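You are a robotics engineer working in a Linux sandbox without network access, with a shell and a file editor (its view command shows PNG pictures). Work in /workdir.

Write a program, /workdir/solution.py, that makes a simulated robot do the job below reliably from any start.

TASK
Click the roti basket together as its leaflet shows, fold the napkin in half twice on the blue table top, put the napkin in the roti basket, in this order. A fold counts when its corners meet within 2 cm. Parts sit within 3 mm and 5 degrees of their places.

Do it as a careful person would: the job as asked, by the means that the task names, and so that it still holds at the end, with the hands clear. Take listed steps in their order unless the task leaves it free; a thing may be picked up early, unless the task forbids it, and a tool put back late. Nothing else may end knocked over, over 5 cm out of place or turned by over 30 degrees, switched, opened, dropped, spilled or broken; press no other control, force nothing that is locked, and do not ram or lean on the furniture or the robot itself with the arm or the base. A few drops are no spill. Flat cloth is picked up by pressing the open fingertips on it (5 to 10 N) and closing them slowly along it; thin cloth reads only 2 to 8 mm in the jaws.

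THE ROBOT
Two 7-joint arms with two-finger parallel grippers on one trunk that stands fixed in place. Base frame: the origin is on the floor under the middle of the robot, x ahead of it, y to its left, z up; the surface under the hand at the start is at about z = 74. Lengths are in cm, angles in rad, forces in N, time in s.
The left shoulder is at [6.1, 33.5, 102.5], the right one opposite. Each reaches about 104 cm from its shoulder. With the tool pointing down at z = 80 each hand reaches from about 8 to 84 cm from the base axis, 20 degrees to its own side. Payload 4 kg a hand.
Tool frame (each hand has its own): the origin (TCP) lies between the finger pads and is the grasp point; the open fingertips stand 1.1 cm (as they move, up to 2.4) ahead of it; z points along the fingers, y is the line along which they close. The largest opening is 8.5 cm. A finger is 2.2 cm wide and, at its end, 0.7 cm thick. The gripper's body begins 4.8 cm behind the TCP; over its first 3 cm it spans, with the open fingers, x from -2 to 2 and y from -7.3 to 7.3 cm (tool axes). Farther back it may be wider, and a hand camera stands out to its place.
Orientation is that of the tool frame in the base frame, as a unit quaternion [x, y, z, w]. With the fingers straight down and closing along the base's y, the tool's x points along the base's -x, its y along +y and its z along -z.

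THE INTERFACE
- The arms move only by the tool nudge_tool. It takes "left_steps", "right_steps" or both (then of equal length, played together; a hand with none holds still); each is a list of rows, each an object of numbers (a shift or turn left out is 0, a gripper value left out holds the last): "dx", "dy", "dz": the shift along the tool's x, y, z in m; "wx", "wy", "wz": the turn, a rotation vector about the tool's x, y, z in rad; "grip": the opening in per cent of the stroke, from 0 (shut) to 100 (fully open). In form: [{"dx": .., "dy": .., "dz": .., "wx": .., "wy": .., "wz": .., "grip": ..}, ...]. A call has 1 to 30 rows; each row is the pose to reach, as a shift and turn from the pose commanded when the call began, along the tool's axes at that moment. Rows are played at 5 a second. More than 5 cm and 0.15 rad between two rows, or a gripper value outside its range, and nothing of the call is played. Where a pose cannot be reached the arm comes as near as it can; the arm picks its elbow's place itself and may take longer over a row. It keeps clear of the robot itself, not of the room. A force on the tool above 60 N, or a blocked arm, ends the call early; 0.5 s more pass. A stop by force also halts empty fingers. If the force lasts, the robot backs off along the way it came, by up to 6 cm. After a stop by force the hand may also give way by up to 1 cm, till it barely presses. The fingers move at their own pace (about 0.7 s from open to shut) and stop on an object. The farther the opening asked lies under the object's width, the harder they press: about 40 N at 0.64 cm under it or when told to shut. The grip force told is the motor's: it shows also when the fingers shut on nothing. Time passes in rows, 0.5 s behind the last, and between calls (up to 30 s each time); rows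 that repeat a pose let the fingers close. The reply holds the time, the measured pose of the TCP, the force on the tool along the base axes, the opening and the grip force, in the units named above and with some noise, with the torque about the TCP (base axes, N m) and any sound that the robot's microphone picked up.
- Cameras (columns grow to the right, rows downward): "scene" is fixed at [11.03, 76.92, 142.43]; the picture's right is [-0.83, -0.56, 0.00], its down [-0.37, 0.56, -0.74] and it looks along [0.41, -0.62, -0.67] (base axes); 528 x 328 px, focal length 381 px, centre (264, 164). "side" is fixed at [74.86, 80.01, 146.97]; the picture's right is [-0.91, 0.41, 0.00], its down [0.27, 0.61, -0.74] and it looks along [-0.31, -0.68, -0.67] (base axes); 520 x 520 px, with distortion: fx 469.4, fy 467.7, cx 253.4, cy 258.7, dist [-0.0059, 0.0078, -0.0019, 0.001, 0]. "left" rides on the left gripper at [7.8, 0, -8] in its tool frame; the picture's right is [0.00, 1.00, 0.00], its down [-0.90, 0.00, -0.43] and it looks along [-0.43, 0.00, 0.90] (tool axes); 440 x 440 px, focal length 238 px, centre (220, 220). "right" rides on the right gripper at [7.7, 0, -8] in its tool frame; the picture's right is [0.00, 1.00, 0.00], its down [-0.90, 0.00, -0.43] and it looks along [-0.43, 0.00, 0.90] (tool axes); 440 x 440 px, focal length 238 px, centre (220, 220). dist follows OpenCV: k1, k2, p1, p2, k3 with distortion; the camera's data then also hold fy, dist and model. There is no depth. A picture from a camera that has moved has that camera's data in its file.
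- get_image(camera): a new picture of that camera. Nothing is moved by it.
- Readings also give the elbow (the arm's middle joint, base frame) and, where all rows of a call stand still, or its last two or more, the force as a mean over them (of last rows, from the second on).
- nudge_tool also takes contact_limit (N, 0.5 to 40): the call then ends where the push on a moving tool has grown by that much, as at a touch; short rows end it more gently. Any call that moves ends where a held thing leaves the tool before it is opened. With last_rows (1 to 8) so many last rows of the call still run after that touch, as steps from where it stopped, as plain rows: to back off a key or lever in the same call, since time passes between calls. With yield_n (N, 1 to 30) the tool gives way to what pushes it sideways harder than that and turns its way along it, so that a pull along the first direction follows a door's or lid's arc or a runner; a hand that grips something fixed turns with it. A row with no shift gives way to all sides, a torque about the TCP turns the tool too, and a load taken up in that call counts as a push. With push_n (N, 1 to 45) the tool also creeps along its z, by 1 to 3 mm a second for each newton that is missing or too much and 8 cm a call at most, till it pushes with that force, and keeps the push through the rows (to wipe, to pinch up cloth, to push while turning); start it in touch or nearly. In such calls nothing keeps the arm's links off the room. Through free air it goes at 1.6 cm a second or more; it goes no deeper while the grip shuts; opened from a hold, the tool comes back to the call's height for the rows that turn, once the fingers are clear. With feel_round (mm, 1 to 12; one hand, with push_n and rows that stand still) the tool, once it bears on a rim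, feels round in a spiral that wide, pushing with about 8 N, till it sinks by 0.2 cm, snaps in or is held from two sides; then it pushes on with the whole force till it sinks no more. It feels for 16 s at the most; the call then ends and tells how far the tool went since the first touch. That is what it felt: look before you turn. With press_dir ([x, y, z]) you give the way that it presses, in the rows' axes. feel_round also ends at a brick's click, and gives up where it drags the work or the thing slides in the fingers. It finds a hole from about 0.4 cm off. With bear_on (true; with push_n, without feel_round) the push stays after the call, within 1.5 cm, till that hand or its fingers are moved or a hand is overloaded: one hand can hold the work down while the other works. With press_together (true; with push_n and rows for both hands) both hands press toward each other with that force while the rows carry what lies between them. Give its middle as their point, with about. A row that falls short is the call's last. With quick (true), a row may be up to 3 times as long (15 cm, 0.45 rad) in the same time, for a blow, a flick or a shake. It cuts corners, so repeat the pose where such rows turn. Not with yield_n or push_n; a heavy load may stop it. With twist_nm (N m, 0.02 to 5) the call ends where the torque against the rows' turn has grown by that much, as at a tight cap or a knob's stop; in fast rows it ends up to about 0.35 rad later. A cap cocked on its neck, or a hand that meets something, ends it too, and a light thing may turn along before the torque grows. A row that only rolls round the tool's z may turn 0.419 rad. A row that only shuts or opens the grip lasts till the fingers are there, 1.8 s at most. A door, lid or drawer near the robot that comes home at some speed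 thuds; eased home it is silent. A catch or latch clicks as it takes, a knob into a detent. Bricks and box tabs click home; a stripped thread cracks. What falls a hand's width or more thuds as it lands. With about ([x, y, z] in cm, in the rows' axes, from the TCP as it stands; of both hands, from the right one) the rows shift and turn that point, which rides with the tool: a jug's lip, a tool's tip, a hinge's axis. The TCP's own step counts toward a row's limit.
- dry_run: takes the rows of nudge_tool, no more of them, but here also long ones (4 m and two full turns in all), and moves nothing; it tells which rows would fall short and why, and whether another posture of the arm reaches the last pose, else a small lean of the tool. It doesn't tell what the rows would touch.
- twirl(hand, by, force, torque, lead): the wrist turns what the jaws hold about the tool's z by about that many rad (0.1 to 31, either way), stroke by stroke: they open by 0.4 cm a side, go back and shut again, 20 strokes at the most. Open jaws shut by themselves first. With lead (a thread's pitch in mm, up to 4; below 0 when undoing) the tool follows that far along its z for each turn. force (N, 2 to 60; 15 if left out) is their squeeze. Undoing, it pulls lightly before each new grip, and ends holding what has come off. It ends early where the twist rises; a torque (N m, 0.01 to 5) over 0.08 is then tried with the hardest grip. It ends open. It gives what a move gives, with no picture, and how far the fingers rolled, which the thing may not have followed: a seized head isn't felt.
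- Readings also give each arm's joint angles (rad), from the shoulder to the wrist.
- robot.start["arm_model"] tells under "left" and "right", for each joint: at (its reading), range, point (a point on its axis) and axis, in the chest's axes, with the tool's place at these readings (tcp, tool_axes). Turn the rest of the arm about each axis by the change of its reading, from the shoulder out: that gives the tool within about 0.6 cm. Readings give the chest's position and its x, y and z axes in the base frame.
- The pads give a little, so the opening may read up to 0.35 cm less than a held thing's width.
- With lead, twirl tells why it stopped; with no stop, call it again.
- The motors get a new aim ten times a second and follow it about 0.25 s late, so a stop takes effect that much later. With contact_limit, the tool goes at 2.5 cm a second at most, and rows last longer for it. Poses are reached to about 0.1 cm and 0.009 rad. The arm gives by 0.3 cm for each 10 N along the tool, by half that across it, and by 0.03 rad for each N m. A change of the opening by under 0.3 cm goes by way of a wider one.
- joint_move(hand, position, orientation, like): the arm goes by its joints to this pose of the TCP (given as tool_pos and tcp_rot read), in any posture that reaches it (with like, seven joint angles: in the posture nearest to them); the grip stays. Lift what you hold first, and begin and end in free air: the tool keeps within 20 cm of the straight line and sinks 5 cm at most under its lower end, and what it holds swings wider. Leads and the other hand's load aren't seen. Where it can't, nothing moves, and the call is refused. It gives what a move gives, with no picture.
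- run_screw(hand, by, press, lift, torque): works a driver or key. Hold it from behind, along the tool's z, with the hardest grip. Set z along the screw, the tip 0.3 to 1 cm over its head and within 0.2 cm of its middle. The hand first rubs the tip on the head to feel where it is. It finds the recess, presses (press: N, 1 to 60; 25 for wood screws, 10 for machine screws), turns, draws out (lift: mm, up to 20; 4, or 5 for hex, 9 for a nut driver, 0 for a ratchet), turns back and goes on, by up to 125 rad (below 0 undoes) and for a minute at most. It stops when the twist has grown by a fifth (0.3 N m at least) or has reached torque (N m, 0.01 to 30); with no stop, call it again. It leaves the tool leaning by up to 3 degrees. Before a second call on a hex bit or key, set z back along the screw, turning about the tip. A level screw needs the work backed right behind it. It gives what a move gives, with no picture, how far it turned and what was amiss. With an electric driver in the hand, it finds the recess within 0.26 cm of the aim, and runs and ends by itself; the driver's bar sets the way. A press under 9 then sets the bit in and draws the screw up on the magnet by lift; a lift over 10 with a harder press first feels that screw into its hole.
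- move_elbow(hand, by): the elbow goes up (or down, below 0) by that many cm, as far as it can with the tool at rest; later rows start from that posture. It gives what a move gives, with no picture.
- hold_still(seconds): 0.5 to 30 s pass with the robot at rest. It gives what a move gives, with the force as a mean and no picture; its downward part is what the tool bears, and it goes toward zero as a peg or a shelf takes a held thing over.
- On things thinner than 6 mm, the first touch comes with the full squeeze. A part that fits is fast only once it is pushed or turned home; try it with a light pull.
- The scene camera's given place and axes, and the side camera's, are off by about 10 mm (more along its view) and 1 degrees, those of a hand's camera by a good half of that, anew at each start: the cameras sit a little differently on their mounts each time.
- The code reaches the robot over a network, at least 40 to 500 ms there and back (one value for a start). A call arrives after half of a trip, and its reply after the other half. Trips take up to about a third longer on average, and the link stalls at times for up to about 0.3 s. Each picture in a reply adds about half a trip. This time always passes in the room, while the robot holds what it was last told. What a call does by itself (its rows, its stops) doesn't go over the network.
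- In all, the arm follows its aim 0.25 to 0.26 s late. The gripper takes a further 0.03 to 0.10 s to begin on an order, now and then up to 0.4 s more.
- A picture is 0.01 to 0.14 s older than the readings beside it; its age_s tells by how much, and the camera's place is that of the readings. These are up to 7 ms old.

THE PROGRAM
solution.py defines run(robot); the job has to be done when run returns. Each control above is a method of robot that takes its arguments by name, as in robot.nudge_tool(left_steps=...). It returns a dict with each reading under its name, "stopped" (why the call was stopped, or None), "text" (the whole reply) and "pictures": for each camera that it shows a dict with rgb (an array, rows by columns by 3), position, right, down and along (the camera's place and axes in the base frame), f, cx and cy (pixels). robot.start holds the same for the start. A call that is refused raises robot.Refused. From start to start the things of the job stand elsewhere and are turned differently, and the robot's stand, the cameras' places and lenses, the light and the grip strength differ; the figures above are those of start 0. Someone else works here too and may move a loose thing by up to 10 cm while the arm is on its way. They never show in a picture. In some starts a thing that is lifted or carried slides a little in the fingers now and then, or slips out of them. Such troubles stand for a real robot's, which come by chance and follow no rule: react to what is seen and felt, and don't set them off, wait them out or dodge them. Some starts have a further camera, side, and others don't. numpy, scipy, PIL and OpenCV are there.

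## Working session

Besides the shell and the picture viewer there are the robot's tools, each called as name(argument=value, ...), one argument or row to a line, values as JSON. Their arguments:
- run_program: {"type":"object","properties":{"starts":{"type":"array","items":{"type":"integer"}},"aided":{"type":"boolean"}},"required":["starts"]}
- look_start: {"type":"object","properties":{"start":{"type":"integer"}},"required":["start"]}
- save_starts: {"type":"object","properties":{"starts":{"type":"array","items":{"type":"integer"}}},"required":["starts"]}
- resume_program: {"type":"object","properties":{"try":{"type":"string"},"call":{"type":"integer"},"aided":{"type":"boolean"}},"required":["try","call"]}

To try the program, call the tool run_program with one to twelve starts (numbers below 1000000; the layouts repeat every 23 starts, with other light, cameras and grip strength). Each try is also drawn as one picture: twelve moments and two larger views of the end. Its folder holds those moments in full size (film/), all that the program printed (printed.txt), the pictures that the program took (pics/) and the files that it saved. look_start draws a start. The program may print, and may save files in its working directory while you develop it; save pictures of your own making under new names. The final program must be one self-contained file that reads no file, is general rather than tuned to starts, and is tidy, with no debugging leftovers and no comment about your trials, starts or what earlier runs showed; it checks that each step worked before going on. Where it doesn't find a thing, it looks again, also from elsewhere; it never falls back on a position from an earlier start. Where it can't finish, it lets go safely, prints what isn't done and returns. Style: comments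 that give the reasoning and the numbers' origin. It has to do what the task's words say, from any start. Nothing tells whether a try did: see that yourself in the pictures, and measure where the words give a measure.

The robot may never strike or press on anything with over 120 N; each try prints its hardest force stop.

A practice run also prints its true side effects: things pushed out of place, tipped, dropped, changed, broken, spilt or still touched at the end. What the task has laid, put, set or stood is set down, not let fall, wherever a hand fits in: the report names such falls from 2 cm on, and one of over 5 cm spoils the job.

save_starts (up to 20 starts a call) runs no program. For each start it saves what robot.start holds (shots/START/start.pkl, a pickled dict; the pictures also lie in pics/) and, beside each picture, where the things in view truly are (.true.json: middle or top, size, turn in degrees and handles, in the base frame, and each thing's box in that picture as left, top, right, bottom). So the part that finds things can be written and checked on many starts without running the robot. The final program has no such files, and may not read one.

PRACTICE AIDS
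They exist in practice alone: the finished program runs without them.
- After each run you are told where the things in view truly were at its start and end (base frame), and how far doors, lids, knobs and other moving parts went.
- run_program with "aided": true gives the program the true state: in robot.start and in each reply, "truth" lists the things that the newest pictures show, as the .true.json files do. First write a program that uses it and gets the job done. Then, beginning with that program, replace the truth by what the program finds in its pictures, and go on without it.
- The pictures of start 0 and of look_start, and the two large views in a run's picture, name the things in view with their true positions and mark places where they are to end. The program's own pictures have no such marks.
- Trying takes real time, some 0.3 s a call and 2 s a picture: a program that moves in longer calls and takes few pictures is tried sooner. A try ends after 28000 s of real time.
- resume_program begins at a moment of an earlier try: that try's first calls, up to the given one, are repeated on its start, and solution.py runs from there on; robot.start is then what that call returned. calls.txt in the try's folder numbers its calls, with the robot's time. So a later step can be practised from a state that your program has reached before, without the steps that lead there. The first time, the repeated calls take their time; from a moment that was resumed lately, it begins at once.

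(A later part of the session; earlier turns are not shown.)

```bash
cd /workdir; cat dev2.py lab.py tr.py l7.py m1.py vu.py
```

```text
# ---- dev hooks
import os,sys,pickle,traceback,time
np.set_printoptions(precision=2,suppress=True,linewidth=200)
class D: n=0; fits=[]; truth=[]; rec=None; out=sys.stdout; all={}
NAME={'basket':'roti basket','grid':'steam grid','trim':'rim trim','handle':'basket handle'}
def tpose(t):
    n=t['name']; x,y,z=t['centre']
    dy,dz={'steam grid':(90,-0.05),'rim trim':(0,0.65),'basket handle':(90,2.05),'roti basket':(0,-2.25)}[n]
    return flat(x,y,t['yaw']+dy,z+dz)
def terr(shape,P):
    T=[t for t in D.truth if t['name']==NAME.get(shape.name) and 'centre' in t]
    if not T: return 'no truth'
    t=min(T,key=lambda t:np.linalg.norm(tpose(t).p-P.p)); e=tpose(t).inverse()@P
    return f"err {e.p} {wrap(e.yaw,180):.1f} tilt {np.degrees(np.arccos(min(1,P.R[2,2]))):.1f}/{t['tilt']}"
def nums(P): return np.r_[P.p,np.degrees(Rotation.from_matrix(P.R).as_rotvec())]
def pp(P): return None if P is None else (P.p,P.R)
def save(**k):
    D.rec.update(k); pickle.dump(D.rec,open(D.rec['file'],'wb'))
def hook(cls,name):
    def deco(f):
        old=getattr(cls,name); setattr(cls,name,lambda s,*a,**k:f(old,s,*a,**k))
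    return deco
@hook(Scene,'look')
def _(old,s,hand,tag=None):
    r=s.arms.robot.get_image(camera=hand); p=r['pictures'][hand]; D.n+=1; D.truth=r.get('truth') or []
    f=sys._getframe(2); f=f.f_back if f.f_code.co_name.startswith('<') else f
    tag=f"{D.n:03d}_{tag or f.f_code.co_name}_{hand[0]}"; cv2.imwrite(tag+'.png',p['rgb'][...,::-1])
    D.rec=dict(file=tag+'.pkl',cam=hand,pic=p,truth=D.truth,mount=pp(s.mount[hand]),last={k:v for k,v in s.arms.reply.items() if k not in('pictures','truth')},
        loose={sh.name:[pp(x) for x in v] for sh,v in s.loose.items()},seated=[(sh.name,pp(x)) for sh,x in s.seated],bounds=(s.near_edge,s.right_end)); save()
    for t in D.truth:
        if 'centre' in t and 'tilt' in t and t['name'].startswith(('roti basket l',)): D.all['leaf']=t
    return View(p,s.mount[hand],s.arms.pose(hand),s.arms.opening(hand))
@hook(Arms,'nudge')
def _(old,s,**k):
    old(s,**k); r=s.reply; notes=[l[:140] for l in r['text'].split('\n') if 'reach' in l or 'heard' in l]
    if r['stopped'] or notes:
        h=[h for h in HANDS if h+'_steps' in k][0]
        print('    !',h[0],r['t'],np.array(r[h+'_tool_pos']),'F',r[h+'_wrist_force'],(r['stopped'] or '').replace('the force on the tool changed','')[:90],notes)
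_fit=fit
def fit(view,shape,pose,freedom,axes=None,reaches=(8,4,2)):
    P,sup=_fit(view,shape,pose,freedom,axes,reaches); who=sys._getframe(1).f_code.co_name
    if who in('pick','confirm'):
        print(f"   {D.n:03d} {who} {shape.name} sup {sup:.2f} moved {np.linalg.norm(P.p-pose.p):.2f}",terr(shape,P)); save(**{'fit_'+shape.name:(pp(pose),pp(P),sup)})
    D.fits.append((P,sup))
    if who=='measure_held': D.sups.append(round(float(sup),2))
    return P,sup
@hook(Scene,'refine')
def _(old,s,view,shape,expected,start=None):
    D.fits=[]
    try: return old(s,view,shape,expected,start)
    finally:
        P,sup=max(D.fits,key=lambda f:f[1]); print(f"   {D.n:03d} refine {shape.name} sup {sup:.2f}/{D.fits[0][1]:.2f} moved {np.linalg.norm(P.p-expected.p):.2f}",terr(shape,P)); save(**{'fit_'+shape.name:(pp(start or expected),pp(P),sup)})
@hook(Scene,'sightings')
def _(old,s,view,shape,middle,half):
    f=old(s,view,shape,middle,half)
    if half>12: print(f"   {D.n:03d} sight {shape.name}",[(round(float(a),2),p.p[:2].round(1).tolist(),round(float(p.yaw))) for a,p in f])
    return f
@hook(Scene,'calibrate')
def _(old,s,hand): old(s,hand); print('mount',hand,nums(s.mount[hand]),s.arms.reply['t'])
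@hook(Assembly,'choose')
def _(old,s,part,seats):
    pose,p=old(s,part,seats); z=(pose@p.take).R[:,2]
    print(f"== {part.shape.name:6s} {p.hand:5s} t {s.arms.reply['t']:.0f} cost {p.cost:5.2f} at {pose.p[:2].round(1)} {pose.yaw:4.0f} lean x{np.degrees(np.arcsin(z[0])):3.0f} y{np.degrees(np.arcsin(z[1])):3.0f} cam {(pose@p.take).yaw:4.0f}->{(p.goal@p.hold).yaw:4.0f} to {p.goal.p.round(1)} {p.goal.yaw:4.0f} {'' if p.seat else 'STOP'}"); return pose,p
@hook(Assembly,'pick')
def _(old,s,part,pose,plan):
    try: return old(s,part,pose,plan)
    finally: print('   grip',s.arms.opening(plan.hand),s.arms.reply[plan.hand+'_grasp_force'])
@hook(Assembly,'measure_held')
def _(old,s,view,part,guesses,margin):
    D.sups=[]; h=old(s,view,part,guesses,margin)
    print(f"   {D.n:03d} held",D.sups,'change',nums(guesses[-1].inverse()@h),terr(part.shape,view.camera@h)); save(held=(part.shape.name,pp(guesses[-1]),pp(h))); return h
def seat_err(s,hand,part,tool):
    s.scene.look(hand,'in'); B=[t for t in D.truth if t['name']=='roti basket' and 'centre' in t]; T=[t for t in D.truth if t['name']==NAME[part.shape.name]]
    if B and T:
        t=min(T,key=lambda t:np.linalg.norm(tpose(t).p-tool.p)); e=min(((tpose(B[0])@seat).inverse()@tpose(t) for seat in part.seats),key=lambda e:np.linalg.norm(e.p)); return f"true {e.p} {wrap(e.yaw,180):.0f} tilt {t['tilt']}"
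    return ''
@hook(Assembly,'seat')
def _(old,s,hand,part,tool,over,out,attempt):
    a=s.arms; ok=(globals().get('SEAT') or (lambda o,*x:o(*x)))(old,s,hand,part,tool,over,out,attempt); F=a.reply[hand+'_wrist_force']
    print(f"RES {part.shape.name} #{attempt} {'OK' if ok else 'NO'} short {a.pose(hand).p[2]-tool.p[2]:.2f} F {F}",seat_err(s,hand,part,tool)); return ok
def nap(s,tag,cam='scene'):
    r=s.arms.robot.get_image(camera=cam); D.n+=1; cv2.imwrite(f"{D.n:03d}_{tag}.png",r['pictures'][cam]['rgb'][...,::-1])
    t=[t for t in r.get('truth') or [] if t['name']=='napkin']
    if t:
        c=np.array(t[0]['own_corners']); print('NAP',tag,s.arms.reply['t'],c.tolist(),'top',t[0].get('top_z'),'d',np.array([np.linalg.norm(c[i]-c[j]) for i,j in((0,3),(1,2),(0,1),(2,3),(0,2),(1,3))]),'op',[s.arms.opening(h) for h in HANDS]); return c
@hook(Folding,'middle_line')
def _(old,s):
    m,l,r=old(s); c=np.array([t for t in D.truth if t['name']=='napkin'][0]['own_corners']) if D.truth else None
    print('== napkin',m,l,r,'' if c is None else f"err {m-c.mean(0)} {l-(c[0]+c[3])/2} {r-(c[1]+c[2])/2}"); return m,l,r
@hook(Folding,'pinch')
def _(old,s,tools,*a,**k):
    try: old(s,tools,*a,**k)
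    finally: nap(s,'pinch')
@hook(Folding,'fold_once')
def _(old,s,*a): r=old(s,*a); nap(s,'fold1'); return r
@hook(Folding,'fold_again')
def _(old,s,*a): old(s,*a); nap(s,'fold2')
@hook(Folding,'carry')
def _(old,s,paths):
    try: old(s,paths)
    finally: nap(s,'carry')
def start_log():
    sys.stdout=open('log.txt','w',buffering=1); D.start=int(os.getcwd().split('start')[-1].split('_')[0])
LAY=[0,2,4,5,7,8,11,12,14,15,16,19]
def truth_nap(s):
    r=s.arms.robot.get_image(camera='scene'); t=[t for t in r['truth'] if t['name']=='napkin']
    if not t: r=s.arms.robot.get_image(camera='right'); t=[t for t in r['truth'] if t['name']=='napkin']
    D.pic=r; return t[0]
def state(s,tag,pic=False):
    t=truth_nap(s); c=np.array(t['own_corners']); K=np.array(t['corners']); r=unit((c.mean(0)-K.mean(0))*[1,1,0]); tg=np.cross(UP,r); e=(c[1:]-c[0])
    if pic: D.n+=1; cv2.imwrite(f"{D.n:03d}_{tag}.png",list(D.pic['pictures'].values())[0]['rgb'][...,::-1])
    d=max(np.linalg.norm(a-b) for a in c for b in c)
    print(f"ST {tag:6s} max {d:.1f} t",(e@tg).round(1),'r',(e@r).round(1),'z',(c[:,2]-74).round(1),'top',t.get('top_z'),'op',s.arms.opening('right'),'dir',round(azimuth(r)),'mid',K.mean(0)[:2].round(1)); return c,K
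def lab_fold(robot):
    start_log(); scene=Scene(Arms(robot)); F=Folding(scene); a=scene.arms
    for hand,y in zip(HANDS,(28,-28)): a.unwind(hand,Pose([40,y,112],down(0,25)))
    scene.near_edge,scene.right_end=table_bounds([scene.look(h) for h in HANDS]); scene.survey({NAPKIN:1}); scene.calibrate('right')
    m=scene.loose[NAPKIN][0].p; crease=np.array([max(m[0]-14,scene.near_edge+6),max(m[1],-4),74.])
    F.fold(crease); return scene,F,a,crease
def resume(robot):
    import glob,fcntl
    start_log()
    with open(f'/workdir/q{D.start}.txt','r+') as f:
        fcntl.flock(f,fcntl.LOCK_EX); L=f.read().splitlines(); f.seek(0); f.truncate(); f.write(''.join(l+'\n' for l in L[1:]))
    V=eval(L[0]); print('VAR',V)
    recs=[pickle.load(open(f,'rb')) for f in sorted(glob.glob(f"/workdir/runs/{V['run']:03d}_start{D.start}/*.pkl"))]
    st=pickle.load(open(f'/workdir/shots/{D.start%23}/start.pkl','rb')); r=robot.nudge_tool(right_steps=[{}])
    class R: pass
    p=R(); p.start=st; a=Arms(p); a.robot=robot; a.reply=r; a.aim={h:a.pose(h) for h in HANDS}
    d=[x for x in recs if x['last']['t']>=r['t']-2][0]; s=Scene(a); SH={x.name:x for x in s.loose}; s.near_edge,s.right_end=d['bounds']
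    for n,v in d['loose'].items(): s.loose[SH[n]]=[Pose(*x) for x in v]
    s.seated=[(SH[n],Pose(*x)) for n,x in d['seated']]
    for x in recs: s.mount[x['cam']]=Pose(*x['mount'])
    return s,Folding(s),a,V
def trace(F,tag):
    r=F.arms.robot.get_image(camera='left'); D.n+=1; cv2.imwrite(f"{D.n:03d}_tr.png",r['pictures']['left']['rgb'][...,::-1])
    t=([t for t in r['truth'] if t['name']=='napkin'] or [truth_nap(F)])[0]; c=np.array(t['own_corners']); tip=F.arms.pose('right').point([0,0,TIP]); r=unit((c.mean(0)-tip)*[1,1,0]); tg=np.cross(UP,r); e=c[1:]-c[0]
    print(f"TR {tag:>6} max {max(np.linalg.norm(a-b) for a in c for b in c):.1f} t",(e@tg).round(1),'r',(e@r).round(1),'z',(c[:,2]-74).round(1),'az',round(azimuth(r)),f"L {np.linalg.norm(c[0]-tip):.1f}")
def transfer(F,V):
    scene,arms,hand,g=F.scene,F.arms,'right',V.get; print('VAR',V); state(F,'flat')
    scene.locate(scene.hide_seated(scene.look_down(hand,scene.basket.p,30)),BASKET,scene.basket)
    F.retried(F.scoop)
    start=at_height(arms.pose(hand).point([0,0,TIP]),TABLE); first,last=45,90+g('skew',20)+wrap(scene.basket.yaw,180); H=g('H',12.5); back=g('back',0); end=g('end',-7.5); roll=g('roll',0)
    arms.travel('left',Pose(start+[-2,24,20],down(-85,70)),STROKE)
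    tool=lambda p,z,trail=last,lean=0,roll=0:tips_at(p+z*UP,turn(heading(trail),roll)@down(trail-90,lean,trail))
    before=lambda cm:at_height(scene.basket.p,TABLE)+cm*heading(last)+g('side',1)*heading(last-90)
    H1=g('H1',13.5); top=start+g('peel',2)*DIAGONAL
    arms.go(hand,tool(start-0.5*DIAGONAL,3,first,10),tool((start+top)/2,9,first,5),tool(top,H1,first),step=1.2); trace(F,'up')
    arms.go(hand,tool((top+before(18))/2,(H1+H)/2,(first+2*last)/3,back/2,roll/2),tool(before(18),H,last,back,roll),step=1.2); trace(F,'18')
    zs=lambda s:np.interp(s,[end,end+3.5,g('s1',4)],[3.7,6.3,H])
    for ss in ((12,),(6,),(4,2,0),(-2,end+3.5),(end,)):
        arms.go(hand,*[tool(before(s),zs(s),last,back,roll*np.interp(s,[end,2],[0,1])) for s in ss],step=g('step',1.1)); trace(F,f'{ss[-1]:.0f}')
    P=arms.pose(hand); arms.play({hand:[P]*2},grip=2.5); arms.go(hand,P.backed(3),tool(before(-3),16),step=1)
    state(F,'end'); scene.look_down(hand,scene.basket.p,30)
def pipeline(robot,last):
    start_log(); scene=Scene(Arms(robot)); A,F=Assembly(scene),Folding(scene)
    for st in (scene.first_look,lambda:A.install(GRIDS),lambda:A.install(TRIMS),lambda:A.move_basket(places(scene)[1]),lambda:A.install(HANDLES),lambda:(F.fold(places(scene)[0]),last(F))):
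        try: st()
        except Exception as e:
            traceback.print_exc(file=sys.stdout); print('FAIL',e)
            try: withdraw(scene)
            except Exception: traceback.print_exc(file=sys.stdout)
    withdraw(scene); final(scene); print('DONE',scene.arms.reply['t'])
def final(scene):
    T={}
    for cam in('scene','left','right'):
        r=scene.arms.robot.get_image(camera=cam)
        for t in r.get('truth') or []:
            if 'centre' in t: T[t['name'],tuple(t['centre'])]=t
    B=[t for t in T.values() if t['name']=='roti basket']
    for part in(GRIDS,TRIMS,HANDLES):
        for t in T.values():
            if B and t['name']==NAME[part.shape.name]:
                e=min(((tpose(B[0])@seat).inverse()@tpose(t) for seat in part.seats),key=lambda e:np.linalg.norm(e.p)); print('FINAL',part.shape.name,e.p,round(wrap(e.yaw,180)),t['tilt'])
STARTS=[14,8,11,12,16,15,6,22,7,20,3,9]
VARS=[dict(H=16,roll=20,skew=25),dict(H=14,roll=20,skew=25),dict(H=16,roll=0,skew=20),dict(H=15,roll=30,skew=15)]*3
def run(robot): pipeline(robot,lambda F:transfer(F,VARS[STARTS.index(D.start)]))
def final(scene):
    T={}
    for cam in('scene','left','right'):
        r=scene.arms.robot.get_image(camera=cam)
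        for t in r.get('truth') or []:
            if 'centre' in t: T[t['name'],tuple(t['centre'])]=t
    B=[t for t in T.values() if t['name']=='roti basket']
    for part in(GRIDS,TRIMS,HANDLES):
        for t in T.values():
            if B and t['name']==NAME[part.shape.name]:
                e=min(((tpose(B[0])@seat).inverse()@tpose(t) for seat in part.seats),key=lambda e:np.linalg.norm(e.p)); print('FINAL',part.shape.name,e.p,round(wrap(e.yaw,180)),t['tilt'])
def run(robot):
    start_log(); scene=Scene(Arms(robot)); A,F=Assembly(scene),Folding(scene)
    for st in (scene.first_look,lambda:A.install(GRIDS),lambda:A.install(TRIMS),lambda:A.move_basket(places(scene)[1]),lambda:A.install(HANDLES),lambda:(F.fold(places(scene)[0]),F.put_in())):
        try: st()
        except Exception as e:
            traceback.print_exc(file=sys.stdout); print('FAIL',e)
            try: withdraw(scene)
            except Exception: traceback.print_exc(file=sys.stdout)
    withdraw(scene); nap(F,'end'); final(scene); print('DONE',scene.arms.reply['t'])
# offline prelude for pkl files of dev2.py
import itertools,glob,pickle,sys,time,os
for f in('p1_motion.py','p2_vision.py','p3_scene.py','p4_basket.py'): exec(open(f).read())
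np.set_printoptions(precision=2,suppress=True,linewidth=200)
from mont import montage
def load(f): return pickle.load(open(f,'rb'))
SH={s.name:s for s in(BASKET,GRID,TRIM,HANDLE,HOLDER,NAPKIN,LEAFLET)}
NAME={'basket':'roti basket','grid':'steam grid','trim':'rim trim','handle':'basket handle'}
def tpose(t):
    n=t['name']; x,y,z=t['centre']
    dy,dz={'steam grid':(90,-0.05),'rim trim':(0,0.65),'basket handle':(90,2.05),'roti basket':(0,-2.25)}[n]
    return flat(x,y,t['yaw']+dy,z+dz)
def tru(d,name): return [t for t in d['truth'] if t['name']==name and 'centre' in t]
def tool_of(d): h=d['cam']; return Pose(d['last'][h+'_tool_pos'],Rotation.from_quat(d['last'][h+'_tcp_rot']).as_matrix())
def mk(d): return View(d['pic'],Pose(*d['mount']),tool_of(d),d['last'][d['cam']+'_opening'])
def V(r,s,n):
    f=sorted(glob.glob(f'runs/{r:03d}_start{s}/{n:03d}_*.pkl' if isinstance(n,int) else f'runs/{r:03d}_start{s}/*{n}*.pkl'))[0]; d=load(f); return mk(d),d
def nums(P): return np.r_[P.p,np.degrees(Rotation.from_matrix(P.R).as_rotvec())]
def err(P,T): e=T.inverse()@P; return np.r_[e.p,wrap(e.yaw,180)]
def big(v,z=2): return cv2.resize(v.rgb[...,::-1].astype(np.uint8),None,fx=z,fy=z,interpolation=cv2.INTER_CUBIC)
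def overlay(v,z=2,crop=None,im=None):
    im=big(v,z) if im is None else im; px,out,off,w,g,_=v.last
    for p,o,f,ww,gg in zip(px,out,off,w,g):
        q=(p+(f+gg)*o+.5)*z-.5; cv2.circle(im,tuple(int(x) for x in np.round(q)),1,(0,200,0) if ww>.5 and abs(gg)<1 else (255,0,255) if ww>.5 else (0,255,255),-1)
    return im if crop is None else im[crop[1]*z:crop[3]*z,crop[0]*z:crop[2]*z]
class FA:
    pass
def scene_of(d):
    s=Scene(FA()); s.near_edge,s.right_end=d['bounds']
    for n,v in d['loose'].items(): s.loose[SH[n]]=[Pose(*x) for x in v]
    s.seated=[(SH[n],Pose(*x)) for n,x in d['seated']]
    return s
def heldpose(r,s,n):
    for f in sorted(glob.glob(f'runs/{r:03d}_start{s}/*_insert_*.pkl'))[::-1]:
        if int(os.path.basename(f)[:3])<=n and "held" in load(f):
            h=load(f)['held']; return SH[h[0]],Pose(*h[2])
```

```bash
cd /workdir; sed -n 76,140p p4_basket.py; ./S 047 | head -120
```

```text
    def lift(self, part, pose):
        """The shifts that take a part up from the table. A grid that may have
        the napkin's edge on it is drawn out from under it first."""
        napkin, out = self.scene.loose[NAPKIN][0], np.zeros(3)
        on_table = pose.p[2] < TABLE + GRID.rest + 0.1
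        if part.shape is GRID and on_table and overlap(GRID, pose, NAPKIN, napkin, 0.3):
            out[1] = np.copysign(4, pose.p[1] - napkin.p[1])
        return [2 * UP, 2 * UP + out, (part.carry - pose.p[2]) * UP + out]

    def takes(self, part, pose, rolled=True):
        """Plans that end with the part in the hand."""
        body, lifted, plans = gripper(part.gape), self.lift(part, pose)[-1], []
        for hand, (cost, take, hold) in itertools.product(HANDS, grasps(part)):
            if rolled or take is hold:
                tool = pose @ take
                cost += self.effort(hand, [tool, tool.shifted(lifted)], body, (pose, HOLDER))
                plans.append(Plan(cost, hand, take, hold, None, None))
        return sorted(plans, key=lambda plan: plan.cost)

    def extend(self, part, pose, plans, seat):
        """The best of the plans, led on to a seat."""
        basket, body, options = self.scene.basket, gripper(part.gape), []
        for plan, flip in itertools.product(plans, (0, 180)):
            goal = basket @ seat @ flat(0, 0, flip, 0)
            tool = goal @ plan.hold
            poses = [tool, tool.backed(4.5), tool.shifted((part.carry - goal.p[2]) * UP),
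                     tool.shifted(self.aside(part, goal, plan.hold))]
            cost = self.effort(plan.hand, poses, body[body[:, 2] < -4], (pose,))
            options.append(plan._replace(cost=plan.cost + cost, goal=goal, seat=seat))
        options.sort(key=lambda plan: plan.cost)
        return min((plan._replace(cost=plan.cost + self.swing(
            plan.hand, plan.hold, pose, plan.goal, 12)[0] / 2) for plan in options[:8]),
            key=lambda plan: plan.cost)

    def stopover(self, part, pose, seats):
        """A plan to a free spot from which the part can be put in directly."""
        scene, shape = self.scene, part.shape
        upright = [hold for cost, _, hold in grasps(part) if cost == 0]
        first = [plan for plan in self.takes(part, pose) if plan.cost < 6 * AWKWARD][:4]
        spots = []
        for x, y, yaw in itertools.product(range(4, 45, 2), range(-54, 40, 2), range(0, 180, 30)):
            spot = flat(scene.near_edge + x, y, yaw, TABLE + shape.rest)
            corners = spot.point(shape.box)
            if corners[:, 0].min() < scene.near_edge + 2.5 or distance(spot, pose) > 45:
                continue
            # A trim is taken too low to be set on the cloth; a grid is not.
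            cloth = overlap(shape, spot, NAPKIN, scene.loose[NAPKIN][0], 1)
            if cloth and part is TRIMS or any(
                    overlap(shape, spot, other, at, 3 if part is TRIMS else 1)
                    for other, at in scene.things() if other is not NAPKIN and at is not pose):
                continue
            reach = min(self.effort("right", [spot @ hold]) for hold in upright)
            spots.append((reach + (cloth > 0) + cloth / 200 + distance(spot, pose) / 60,
                          spot.shifted(0.15 * (cloth > 0) * UP)))
        plans = []
        for cost, spot in sorted(spots, key=lambda s: s[0])[:15]:
            second = self.takes(part, spot, rolled=False)
            cost += min(self.extend(part, spot, second, seat).cost for seat in seats)
            for plan, flip in itertools.product(first, (0, 180)):
                goal = spot @ flat(0, 0, flip, 0)
                more = self.effort(plan.hand, [goal @ plan.hold], gripper(part.gape), (pose,))
                more += self.swing(plan.hand, plan.hold, pose, goal, 12)[0] / 2
                plans.append(plan._replace(cost=plan.cost + cost + more, goal=goal))
        return min(plans, key=lambda plan: plan.cost, default=None)
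# 3 VAR H: 16.5, skew: 28, roll: 0 top 75.6 d [26.51 26.9 ] op [0.16, 0.16]
ST flat max 1.1 t [0.2 1.1 0.6] r [-0.2 0. -0.7] top 76.1
TR 18 max 1.1 t [0.3 1.1 0.5] r [-0.5 -0.1 -0.8] az 117 L 13.9
TR 6 max 2.5 t [1.5 1.2 0.4] r [0.5 0.6 0.3] az 102 L 17.4
TR 0 max 2.4 t [2.1 1.6 0.5] r [-1.1 -0.5 -0.5] az 121 L 12.8
TR -4 max 2.4 t [2. 1.5 0.5] r [-1.2 -0.5 -0.5] az 118 L 13.0
TR -8 max 2.4 t [2.1 1.4 0.5] r [-1. -0.5 -0.6] az 114 L 15.3
ST end max 2.6 t [2.5 1.5 0.5] r [-0.7 -0.3 -0.5] top 79.0
# 6 VAR H: 14.5, skew: 28, roll: 0 top 75.6 d [26.6  26.8 ] op [0.2, 0.16]
ST flat max 1.0 t [-0.6 0. 0.4] r [-0.7 -0.3 -0.8] top 76.4
TR 18 max 1.1 t [-0.6 -0. 0.5] r [-0.6 -0.4 -0.8] az 116 L 14.4
TR 6 max 1.3 t [-0.2 0.4 0.5] r [-1. -0.5 -0.4] az 104 L 17.1
TR 0 max 0.7 t [-0.2 0.4 0.4] r [-0.5 -0.3 -0.2] az 113 L 13.3
TR -4 max 1.1 t [0. 0.5 0.5] r [-1.1 -0.7 -0.4] az 113 L 15.7
TR -8 max 1.2 t [0.2 0.7 0.6] r [-1.1 -0.8 -0.5] az 116 L 16.4
ST end max 1.2 t [0.2 0.7 0.6] r [-1.2 -0.7 -0.5] top 78.4
# 7 VAR H: 16.5, skew: 18, roll: 0 top 75.6 d [26.54 27.33] op [0.21, 0.22]
it slipped out of the fingers; looking again
it slipped out of the fingers; looking again
FAIL a trim does not go into its place
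ST flat max 1.0 t [-0.1 0.9 0.6] r [-0.6 -0.4 -0.8] top 76.3
TR 18 max 0.9 t [-0.2 0.7 0.6] r [-0.6 -0.4 -0.7] az 115 L 14.1
TR 6 max 1.4 t [-0.2 0.5 0.4] r [-0.1 0.1 0.1] az 107 L 17.4
TR 0 max 1.0 t [0.2 0.8 0.5] r [-0.8 -0.6 -0.5] az 119 L 12.4
TR -4 max 0.9 t [0.1 0.7 0.5] r [-0.8 -0.6 -0.6] az 113 L 12.2
TR -8 max 0.9 t [0.2 0.7 0.4] r [-0.8 -0.6 -0.5] az 109 L 14.8
ST end max 0.9 t [0.3 0.8 0.4] r [-0.8 -0.5 -0.5] top 79.1
# 8 VAR H: 12.5, skew: 18, roll: 20 top 75.6 d [26.64 26.84] op [0.2, 0.21]
FAIL a trim does not go into its place
ST flat max 1.0 t [0. 0.9 0.3] r [-0.3 0.1 -0.7] top 76.2
TR 18 max 1.0 t [0.3 0.9 0.5] r [-0.2 0.3 -0.6] az 151 L 14.4
TR 6 max 0.9 t [0.2 0.9 0.3] r [-0.3 0.1 -0.5] az 125 L 16.5
TR 0 max 1.2 t [0.7 1.2 0.6] r [-0.3 0.2 -0.4] az 126 L 14.3
TR -4 max 1.3 t [0.6 1.3 0.5] r [-0.3 -0. -0.5] az 118 L 15.6
TR -8 max 1.2 t [0.5 1.2 0.5] r [-0.4 -0.1 -0.6] az 114 L 16.0
ST end max 1.2 t [0.5 1.2 0.5] r [-0.4 -0.1 -0.6] top 78.8
# 9 VAR H: 16.5, skew: 28, roll: 20 top 75.6 d [26.71 26.81] op [0.21, 0.21]
ST flat max 0.8 t [-0.1 0.5 0.5] r [-0.3 -0. -0.7] top 76.3
TR 18 max 0.8 t [0. 0.4 0.6] r [-0.6 -0.1 -0.6] az 150 L 14.3
TR 6 max 1.4 t [-0.2 0.4 0.4] r [-0.1 0.2 0. ] az 130 L 17.2
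TR 0 max 0.8 t [0.3 0.8 0.6] r [-0.4 -0. -0.3] az 137 L 14.1
TR -4 max 0.9 t [0.3 0.8 0.7] r [-0.5 -0.2 -0.5] az 131 L 14.6
TR -8 max 0.9 t [0.1 0.7 0.5] r [-0.5 -0.3 -0.6] az 125 L 16.1
ST end max 0.9 t [0.1 0.7 0.6] r [-0.6 -0.4 -0.6] top 78.8
# 11 VAR H: 12.5, skew: 28, roll: 0 top 75.6 d [26.68 26.97] op [0.23, 0.19]
a grid is not where it was; looking again
ST flat max 1.0 t [-0.5 0.2 0.5] r [-0.6 -0.3 -0.7] top 76.4
TR 18 max 0.9 t [-0.5 0. 0.3] r [-0.5 -0.3 -0.8] az 99 L 14.0
TR 6 max 1.9 t [1.3 1.7 0.5] r [-1.3 -0.9 -0.6] az 96 L 16.5
TR 0 max 1.3 t [0.4 0.7 0. ] r [0.4 0.7 0. ] az 111 L 11.1
TR -4 max 1.9 t [1.1 1.4 0.3] r [-0.6 -0.2 -0.1] az 108 L 14.4
TR -8 max 2.4 t [1.7 1.9 0.6] r [-1.6 -1.2 -0.6] az 109 L 16.6
ST end max 2.4 t [1.8 2. 0.7] r [-1.5 -1.1 -0.7] top 79.1
# 12 VAR H: 12.5, skew: 28, roll: 20 top 75.6 d [26.81 27.32] op [0.21, 0.22]
ST flat max 1.1 t [-0.7 0.3 0.4] r [-0.6 -0.3 -0.8] top 76.6
TR 18 max 1.2 t [0. 0.2 0.5] r [-1.2 -0.3 -0.7] az 140 L 14.9
TR 6 max 1.6 t [0.2 0.4 0.4] r [-1.4 -0.5 -0.5] az 121 L 17.4
TR 0 max 1.2 t [0.2 0.5 0.2] r [-1.2 -0.4 -0.5] az 130 L 15.3
TR -4 max 1.8 t [0.6 1. 0.7] r [-1.6 -0.8 -0.9] az 121 L 16.8
TR -8 max 1.9 t [0.7 1. 0.6] r [-1.7 -1. -0.9] az 118 L 17.3
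ST end max 1.8 t [0.8 1. 0.7] r [-1.5 -0.9 -0.9] top 78.8
# 14 VAR H: 12.5, skew: 18, roll: 0 top 75.6 d [26.7  27.  ] op [0.17, 0.15]
ST flat max 1.0 t [-0.1 0.8 0.5] r [-0.1 0.1 -0.7] top 76.1
TR 18 max 0.9 t [0.1 0.7 0.6] r [-0.4 -0. -0.7] az 123 L 14.0
TR 6 max 1.0 t [0.6 1. 0.4] r [-0.5 -0.2 -0.7] az 108 L 16.4
TR 0 max 1.1 t [0.7 1. 0.2] r [ 0.1 0.4 -0.2] az 117 L 12.8
TR -4 max 1.5 t [1.2 1.5 0.6] r [-0.6 -0.2 -0.7] az 111 L 15.7
TR -8 max 1.5 t [1.2 1.5 0.6] r [-0.6 -0.3 -0.8] az 109 L 16.0
ST end max 1.5 t [1.1 1.5 0.7] r [-0.6 -0.1 -0.7] top 78.8
# 15 VAR H: 14.5, skew: 18, roll: 20 top 75.6 d [26.81 27.01] op [0.2, 0.2]
ST flat max 1.1 t [0. 1. 0.3] r [-0.4 0. -0.8] top 76.2
TR 18 max 1.0 t [0.5 1. 0.6] r [-0.3 0.2 -0.6] az 148 L 14.2
TR 6 max 1.7 t [-0.6 -0. -0.2] r [0.6 0.9 0.3] az 128 L 17.1
TR 0 max 1.2 t [0.7 1.1 0.4] r [-0.4 -0. -0.6] az 128 L 14.9
TR -4 max 1.2 t [0.6 1.2 0.4] r [-0.3 -0.1 -0.6] az 120 L 15.8
TR -8 max 1.2 t [0.5 1.1 0.3] r [-0.3 -0.2 -0.6] az 115 L 16.0
ST end max 1.2 t [0.5 1.1 0.4] r [-0.3 -0.1 -0.5] top 79.0
# 16 VAR H: 14.5, skew: 18, roll: 0 top 75.5 d [26.65 26.65] op [0.21, 0.2]
a trim is not where it was; looking again
ST flat max 1.0 t [-0.5 0.3 0.4] r [-0.7 -0.4 -0.8] top 76.6
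TR 18 max 1.1 t [-0.8 -0.1 0.2] r [-0.6 -0.1 -0.8] az 108 L 14.2
TR 6 max 6.7 t [5.3 6.1 0.6] r [-3. -2.6 -0.6] az 74 L 18.3
TR 0 max 7.0 t [5.5 6.4 0.6] r [-1.1 -0.8 -0.1] az 87 L 18.3
TR -4 max 7.0 t [5.1 6.2 0.6] r [1.1 1.4 0.1] az 89 L 13.0
TR -8 max 6.9 t [5.1 6.2 0.6] r [-1.1 -0.3 0. ] az 91 L 16.5
ST end max 6.9 t [4.9 6. 0.6] r [-1.7 -1.2 -0.1] top 79.2
# 20 VAR H: 16.5, skew: 18, roll: 20 top 75.6 d [26.82 26.82] op [0.21, 0.21]
a trim is not where it was; looking again
a trim is not where it was; looking again
a trim is not where it was; looking again
a trim is not where it was; looking again
ST flat max 1.0 t [-0. 0.9 0.5] r [-0.5 -0.2 -0.8] top 76.3
TR 18 max 1.4 t [0.9 1.4 0.5] r [-0.8 -0.4 -0.7] az 126 L 14.4
TR 6 max 4.2 t [3.1 3.5 0.4] r [ 0.3 0.2 -0.4] az 112 L 18.2
TR 0 max 3.7 t [2.9 3. 0.1] r [-0.5 -0. -0.2] az 115 L 13.0
TR -4 max 3.7 t [3. 3.2 0.1] r [-0.9 -0.4 -0.2] az 111 L 14.7
TR -8 max 4.2 t [3.8 3.9 0.4] r [-1.7 -1.5 -0.6] az 106 L 17.2
ST end max 4.2 t [3.9 4. 0.4] r [-1.5 -1.2 -0.6] top 77.8
# 22 VAR H: 14.5, skew: 28, roll: 20 top 75.6 d [26.61 26.91] op [0.2, 0.2]
ST flat max 1.1 t [-0.5 0.2 0.5] r [-0.6 -0.2 -0.8] top 76.3
TR 18 max 0.9 t [0.5 0.5 0.7] r [-0.7 -0. -0.2] az 153 L 14.0
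TR 6 max 2.2 t [0.3 0.9 0.4] r [-0.4 -0. 0.1] az 130 L 16.8
TR 0 max 1.7 t [1.1 1.4 0.7] r [-1.2 -0.5 -0.3] az 139 L 14.3
TR -4 max 1.9 t [0.8 1.4 0.6] r [-1.4 -0.8 -0.4] az 131 L 15.4
TR -8 max 1.9 t [0.8 1.2 0.5] r [-1.5 -0.9 -0.5] az 124 L 15.8
ST end max 1.9 t [0.8 1.3 0.5] r [-1.5 -0.8 -0.5] top 79.6
```

```bash
cd /workdir; ls runs/048_start14 | tail -30; ls runs/047_start*/ -d; cat mont.py; ls runs/047_start14 | tail -20
```

```text
058_in_l.png
059_look_down_r.pkl
059_look_down_r.png
060_pinch.png
061_carry.png
062_carry.png
063_fold1.png
064_carry.png
065_fold2.png
066_look_down_r.pkl
066_look_down_r.png
067_look_down_r.pkl
067_look_down_r.png
068_pinch.png
069_tr.png
070_tr.png
071_tr.png
072_tr.png
073_tr.png
074_tr.png
075_tr.png
076_look_down_r.pkl
076_look_down_r.png
calls.txt
film
film.png
log.txt
pics
printed.txt
solution.py
runs/047_start11/
runs/047_start12/
runs/047_start14/
runs/047_start15/
runs/047_start16/
runs/047_start20/
runs/047_start22/
runs/047_start3/
runs/047_start6/
runs/047_start7/
runs/047_start8/
runs/047_start9/
import sys, cv2, numpy as np
def montage(files, out, cols, scale=1.0):
    ims=[cv2.imread(f) if isinstance(f,str) else f for f in files]
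    ims=[i for i in ims if i is not None]
    if scale!=1: ims=[cv2.resize(i,None,fx=scale,fy=scale,interpolation=cv2.INTER_CUBIC) for i in ims]
    h=max(i.shape[0] for i in ims); w=max(i.shape[1] for i in ims)
    rows=(len(ims)+cols-1)//cols
    M=np.zeros((rows*h,cols*w,3),np.uint8)
    for k,i in enumerate(ims):
        M[k//cols*h:k//cols*h+i.shape[0],k%cols*w:k%cols*w+i.shape[1]]=i
    cv2.imwrite(out,M)
if __name__=='__main__':
    montage(sys.argv[4:],sys.argv[1],int(sys.argv[2]),float(sys.argv[3]))
073_fold2.png
074_look_down_r.pkl
074_look_down_r.png
075_look_down_r.pkl
075_look_down_r.png
076_pinch.png
077_tr.png
078_tr.png
079_tr.png
080_tr.png
081_tr.png
082_look_down_r.pkl
082_look_down_r.png
calls.txt
film
film.png
log.txt
pics
printed.txt
solution.py
```

```bash
cd /workdir; python mont.py tmp.png 4 1.0 runs/048_start14/066_look_down_r.png runs/048_start14/067_look_down_r.png runs/048_start14/069_tr.png runs/048_start14/070_tr.png runs/048_start14/071_tr.png runs/048_start14/072_tr.png runs/048_start14/074_tr.png runs/048_start14/076_look_down_r.png
```

```text
(no output)
```

View /workdir/tmp.png

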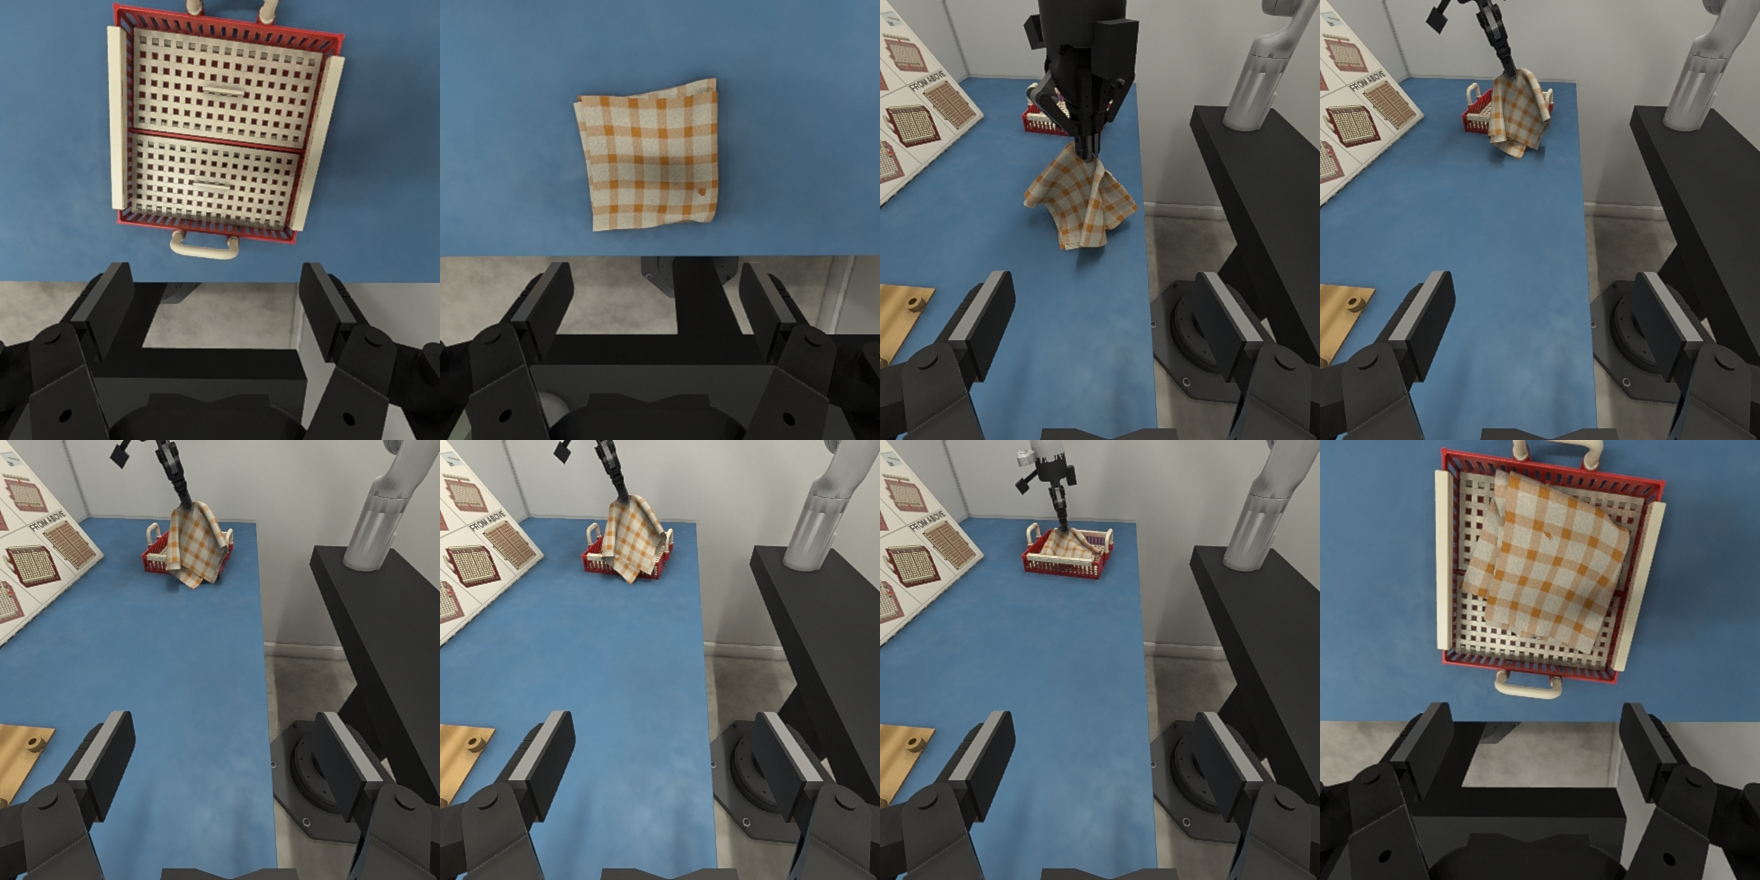

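```bash
cd /workdir; cat mockb.py; echo ------; cat c17.py | head -50
```

```text
"""assembly planning against a fake robot, with the true places"""
import pickle,sys,os,json,glob,time
for f in('p1_motion.py','p2_vision.py','p3_scene.py','p4_basket.py','p5_cloth.py','p6_main.py'): exec(open(f).read())
np.set_printoptions(precision=1,suppress=True,linewidth=200)
G=globals(); Rot=Rotation
src=open('mock.py').read(); exec(src[src.index('class R:'):src.index('r=R(int')])
def tpose(t):
    n=t['name']; x,y,z=t['centre']
    if 'leaflet' in n: return flat(x,y,t['yaw']+180)@flat(0,9.65,0,0)
    dy,dz={'steam grid':(90,-0.0),'rim trim':(0,0.7),'basket handle':(90,2.05),'roti basket':(0,-2.2)}[n]
    return flat(x,y,t['yaw']+dy,z+dz)
class FV:
    def __init__(s,a,h): s.tool=s.camera=a.pose(h)
    def hide(s,*p): pass
Scene.look=lambda s,h:FV(s.arms,h)
def same(s,v,sh,e,start=None): s.loose[sh]=[e]+[p for p in s.loose[sh] if p is not e]; return e
Scene.locate=Scene.refine=Scene.confirm=same
Assembly.close_on=lambda *a:None
Folding.check_hold=lambda *a:None
search=lambda v,sh,p,h:[(1,sc.loose[NAPKIN][0])]
def cloth_points(v,m,half,z): return flat(m[0],m[1],0,z).point(frame(*[15.2 if half==18 else 7]*2,0,0.1))
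fit=lambda v,sh,p,*a:(p,1.0)
Assembly.seat=lambda s,hand,part,tool,*a:s.arms.move(hand,tool) or True
ch=Assembly.choose
def choose(s,part,seats):
    t=time.time(); pose,p=ch(s,part,seats); Arms.opening=lambda a,h:part.width; z=(pose@p.take).R[:,2]
    print(f"  {part.shape.name:6s} {p.hand:5s} cost {p.cost:5.2f} at {pose.p[:2]} {pose.yaw:4.0f} lean x{np.degrees(np.arcsin(z[0])):3.0f} y{np.degrees(np.arcsin(z[1])):3.0f} cam {(pose@p.take).yaw:4.0f}->{(p.goal@p.hold).yaw:4.0f} to {p.goal.p} {p.goal.yaw:4.0f} {'' if p.seat else 'STOP'} {time.time()-t:.1f}s")
    if p.cost>2:
        b=gripper(part.gape); a=s.arms; T=pose@p.take; Q=p.goal@p.hold; L=s.lift(part,pose)[-1]
        print('      take',np.array(a.posture(p.hand,T)),np.array(a.posture(p.hand,T.shifted(L))),{sh.name:round(s.scene.clearance(T.point(b),[pose]+[x for x in s.scene.loose if x is not sh]),1) for sh in(BASKET,LEAFLET,HANDLE)},'goal',np.array(a.posture(p.hand,Q)),np.array(a.posture(p.hand,Q.shifted(s.aside(part,p.goal,p.hold)))),'leaf',[(l.p,round(l.yaw)) for l in s.scene.loose[LEAFLET]])
    return pose,p
Assembly.choose=choose
for n in map(int,sys.argv[1:]):
    r=R(n); T=[t for f in glob.glob(f'shots/{n}/pics/*.true.json') for t in json.load(open(f))['things']]
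    T+=[t for f in glob.glob(f'runs/034_start{n}/0[1-9]*.pkl') for t in pickle.load(open(f,'rb'))['truth'] if 'leaflet' in t['name']]
    D={(t['name'],tuple(t['centre'][:2])):t for t in T if 'centre' in t}
    sc=Scene(Arms(r)); top=[t for t in T if t['name']=='blue table top'][0]['top']; sc.near_edge=top[0]-34.8; sc.right_end=top[1]-61
    for sh,nm in((BASKET,'roti basket'),(GRID,'steam grid'),(TRIM,'rim trim'),(HANDLE,'basket handle'),(LEAFLET,'roti basket leaflet')): sc.loose[sh]=[tpose(t) for (k,_),t in D.items() if k==nm]
    sc.loose[LEAFLET]=sc.loose[LEAFLET][:1]; sc.loose[HOLDER]=[flat(top[0]-2,top[1]+37,0,74.8)]
    c=np.array([t for t in T if t['name']=='napkin'][0]['own_corners']); sc.loose[NAPKIN]=[flat(*c.mean(0)[:2],azimuth(c[1]-c[0]+c[2]-c[3]),74.1)]
    print('##',n,'E',sc.near_edge,'leaflet',len(sc.loose[LEAFLET]),'F',places(sc)[1].p[:2])
    A,F=Assembly(sc),Folding(sc); A.install(GRIDS); A.install(TRIMS); A.move_basket(places(sc)[1]); A.install(HANDLES); n0=r.n; F.fold(places(sc)[0]); F.put_in(); print('   cloth',[(k[0]-n0,k[1][0],float(v[0]),v[1].round().tolist(),v[2].round().tolist()) for k,v in r.worst.items() if k[0]>n0 and v[0]>0.9])
    w=[(k,v) for k,v in r.worst.items() if v[0]>0.93 and k[0]>4]
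    if w: print('   STRAIN',len(w),*max(w,key=lambda kv:kv[1][0]))
------
def main(robot,k):
    a=Arms(robot); h='right'; O=np.array([39,8,74.]); phi=(0,15,30)[k%3]; back=(0,-30)[k//3%2]; H=(6.5,9)[k//6]
    u,d,c4=twofold(a,O,end=179)
    K=np.array(tru(a,'napkin')[0]['corners']); nose=np.sort((K-O)@u)[:2].mean(); print('K',K.tolist(),nose)
    O=O+nose*u+d*((c4[0]-O)@d+12.6)
    e,inw,th,b=(O+1.0*d+0.3*u,unit(u-d),10,4.2)
    P=scoop(a,h,e,inw,th,b); op=a.opening(h)
    c5=nap(a,'pin3'); print('RES',1,0,op,k,*c4.ravel(),*c5.ravel())
    t0=P.point([0,0,TIP]); w0=azimuth(inw)
    G=lambda p,z,way,th=0:tips_at(at_height(p,74+z),down(way-90,th,way))
    Bk=flat(50.5,-26.1,-97); w1=83+phi; q=lambda s:Bk.p+heading(w1)*s; s1=-7.5-phi/30
    mid=(t0+q(17))/2
    a.move(h,G(t0-inw,2.5,w0,th),G(mid,H-2,(w0+2*w1)/3,th/2),G(q(17),H-0.5,w1),G(q(12),H,w1),step=1.2); c6=nap(a,'lift3'); print('RES',2,phi,H,k,*c5.ravel(),*c6.ravel())
    end=G(q(s1),2.6,w1,back)
    a.move(h,G(q(3),H,w1,back/2),G(q(s1+3.5),5,w1,back),end,step=1.1); c8=nap(a,'laid3')
    a.move(h,end,end,grip=2.5); a.move(h,end.backed(3),G(q(-2),15,83),step=1); c9=nap(a,'f3'); shot(a,h,'f3r')
    print('RES',3,phi,back,H,*c4.ravel(),*c9.ravel())
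```

```bash
cd /workdir; grep -h '^== handle' runs/048_start*/log.txt | cut -c1-150; grep -h '^DONE' runs/048_start*/log.txt | tr '\n' ' '; grep -c . runs/048_start14/calls.txt
```

```text
== handle right t 330 cost  1.15 at [67.9 17. ]    0 lean x 35 y  0 cam    0-> -97 to [ 66.5 -41.9  82.1]  -97 
== handle right t 368 cost  1.55 at [67.9 24. ]    0 lean x 15 y 34 cam   -9->  74 to [ 44.9 -39.2  82.2]   83 
== handle right t 264 cost  1.26 at [62.9 21.7]    0 lean x 15 y 14 cam  176->  79 to [ 64.4 -38.5  82.1]  -97 
== handle left  t 298 cost  1.48 at [62.9 28.7]    0 lean x 15 y 14 cam   -4->-102 to [ 42.8 -35.6  82.2]  -98 
== handle left  t 272 cost  2.10 at [67.8 26.7]    0 lean x 25 y 31 cam  -15->-112 to [ 65.3 -32.7  82.1]  -97 
== handle left  t 306 cost  1.13 at [67.8 33.7]    0 lean x 15 y 14 cam   -4->-101 to [ 43.8 -30.1  82.2]  -97 
== handle right t 284 cost  1.77 at [63.  26.9]    0 lean x 15 y 24 cam  174->  76 to [ 62.7 -31.7  82.1]  -97 
== handle left  t 323 cost  0.77 at [63.  33.9]    0 lean x 15 y  0 cam    0-> -97 to [ 41.1 -28.9  82.1]  -97 
== handle right t 302 cost  2.24 at [68.  26.8]    0 lean x 25 y 23 cam  169->  72 to [ 65.7 -34.6  82.1]  -97 
== handle left  t 336 cost  1.16 at [68.  33.8]    0 lean x 15 y 14 cam   -4->-101 to [ 44.1 -31.7  82.2]  -98 
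== handle left  t 283 cost  1.59 at [57.9 32. ]    0 lean x 15 y 34 cam   -9->-105 to [ 61.6 -28.5  82.1]  -97 
== handle left  t 318 cost  0.68 at [57.9 39. ]    0 lean x  0 y 15 cam    0-> -97 to [ 40.2 -26.   82.2]  -97 
== handle right t 295 cost  2.18 at [67.7 26.6]    0 lean x 25 y 23 cam  169->  71 to [ 65.3 -33.5  82.1]  -97 
== handle left  t 327 cost  1.14 at [67.7 33.6]    0 lean x 15 y 14 cam   -4->-101 to [ 43.7 -30.6  82.1]  -97 
== handle left  t 433 cost  2.63 at [72.6 36.6]    0 lean x 25 y 31 cam  -15->-112 to [ 68.6 -32.7  82.1]  -97 
== handle left  t 474 cost  1.13 at [72.6 43.6]    0 lean x 15 y 14 cam   -4->-101 to [ 46.7 -30.1  82.1]  -97 
== handle left  t 463 cost  5.53 at [73.1 37.3]    3 lean x 23 y 33 cam  -12->-112 to [ 69.4 -33.9  82.1]  -97 
== handle left  t 507 cost  1.19 at [72.7 44.3]    3 lean x 14 y 15 cam   -1->-101 to [ 47.6 -31.1  82.1]  -97 
== handle right t 383 cost  2.24 at [67.7 26.6]    0 lean x 25 y 23 cam  169->  72 to [ 65.7 -36.   82.1]  -97 
== handle left  t 416 cost  1.25 at [67.7 33.6]    0 lean x 15 y 14 cam   -4->-101 to [ 44.1 -33.5  82.1]  -97 
== handle right t 322 cost  2.19 at [67.9 26.6]    0 lean x 25 y 23 cam  169->  72 to [ 66.4 -36.8  82.1]  -97 
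== handle left  t 355 cost  1.36 at [67.9 33.6]    0 lean x 15 y 14 cam   -4->-101 to [ 44.8 -34.1  82.1]  -97 
== handle right t 330 cost  2.27 at [72.6 21.7]    0 lean x 25 y 23 cam  169->  72 to [ 70.5 -38.9  82.1]  -97 
== handle left  t 363 cost  1.69 at [72.6 28.7]    0 lean x 25 y 14 cam   -7->-104 to [ 48.8 -36.2  82.2]  -97 
DONE 565.3 DONE 464.8 DONE 486.0 DONE 515.6 DONE 520.5 DONE 529.6 DONE 503.2 DONE 671.8 DONE 713.0 DONE 601.2 DONE 544.9 DONE 597.1 261
```

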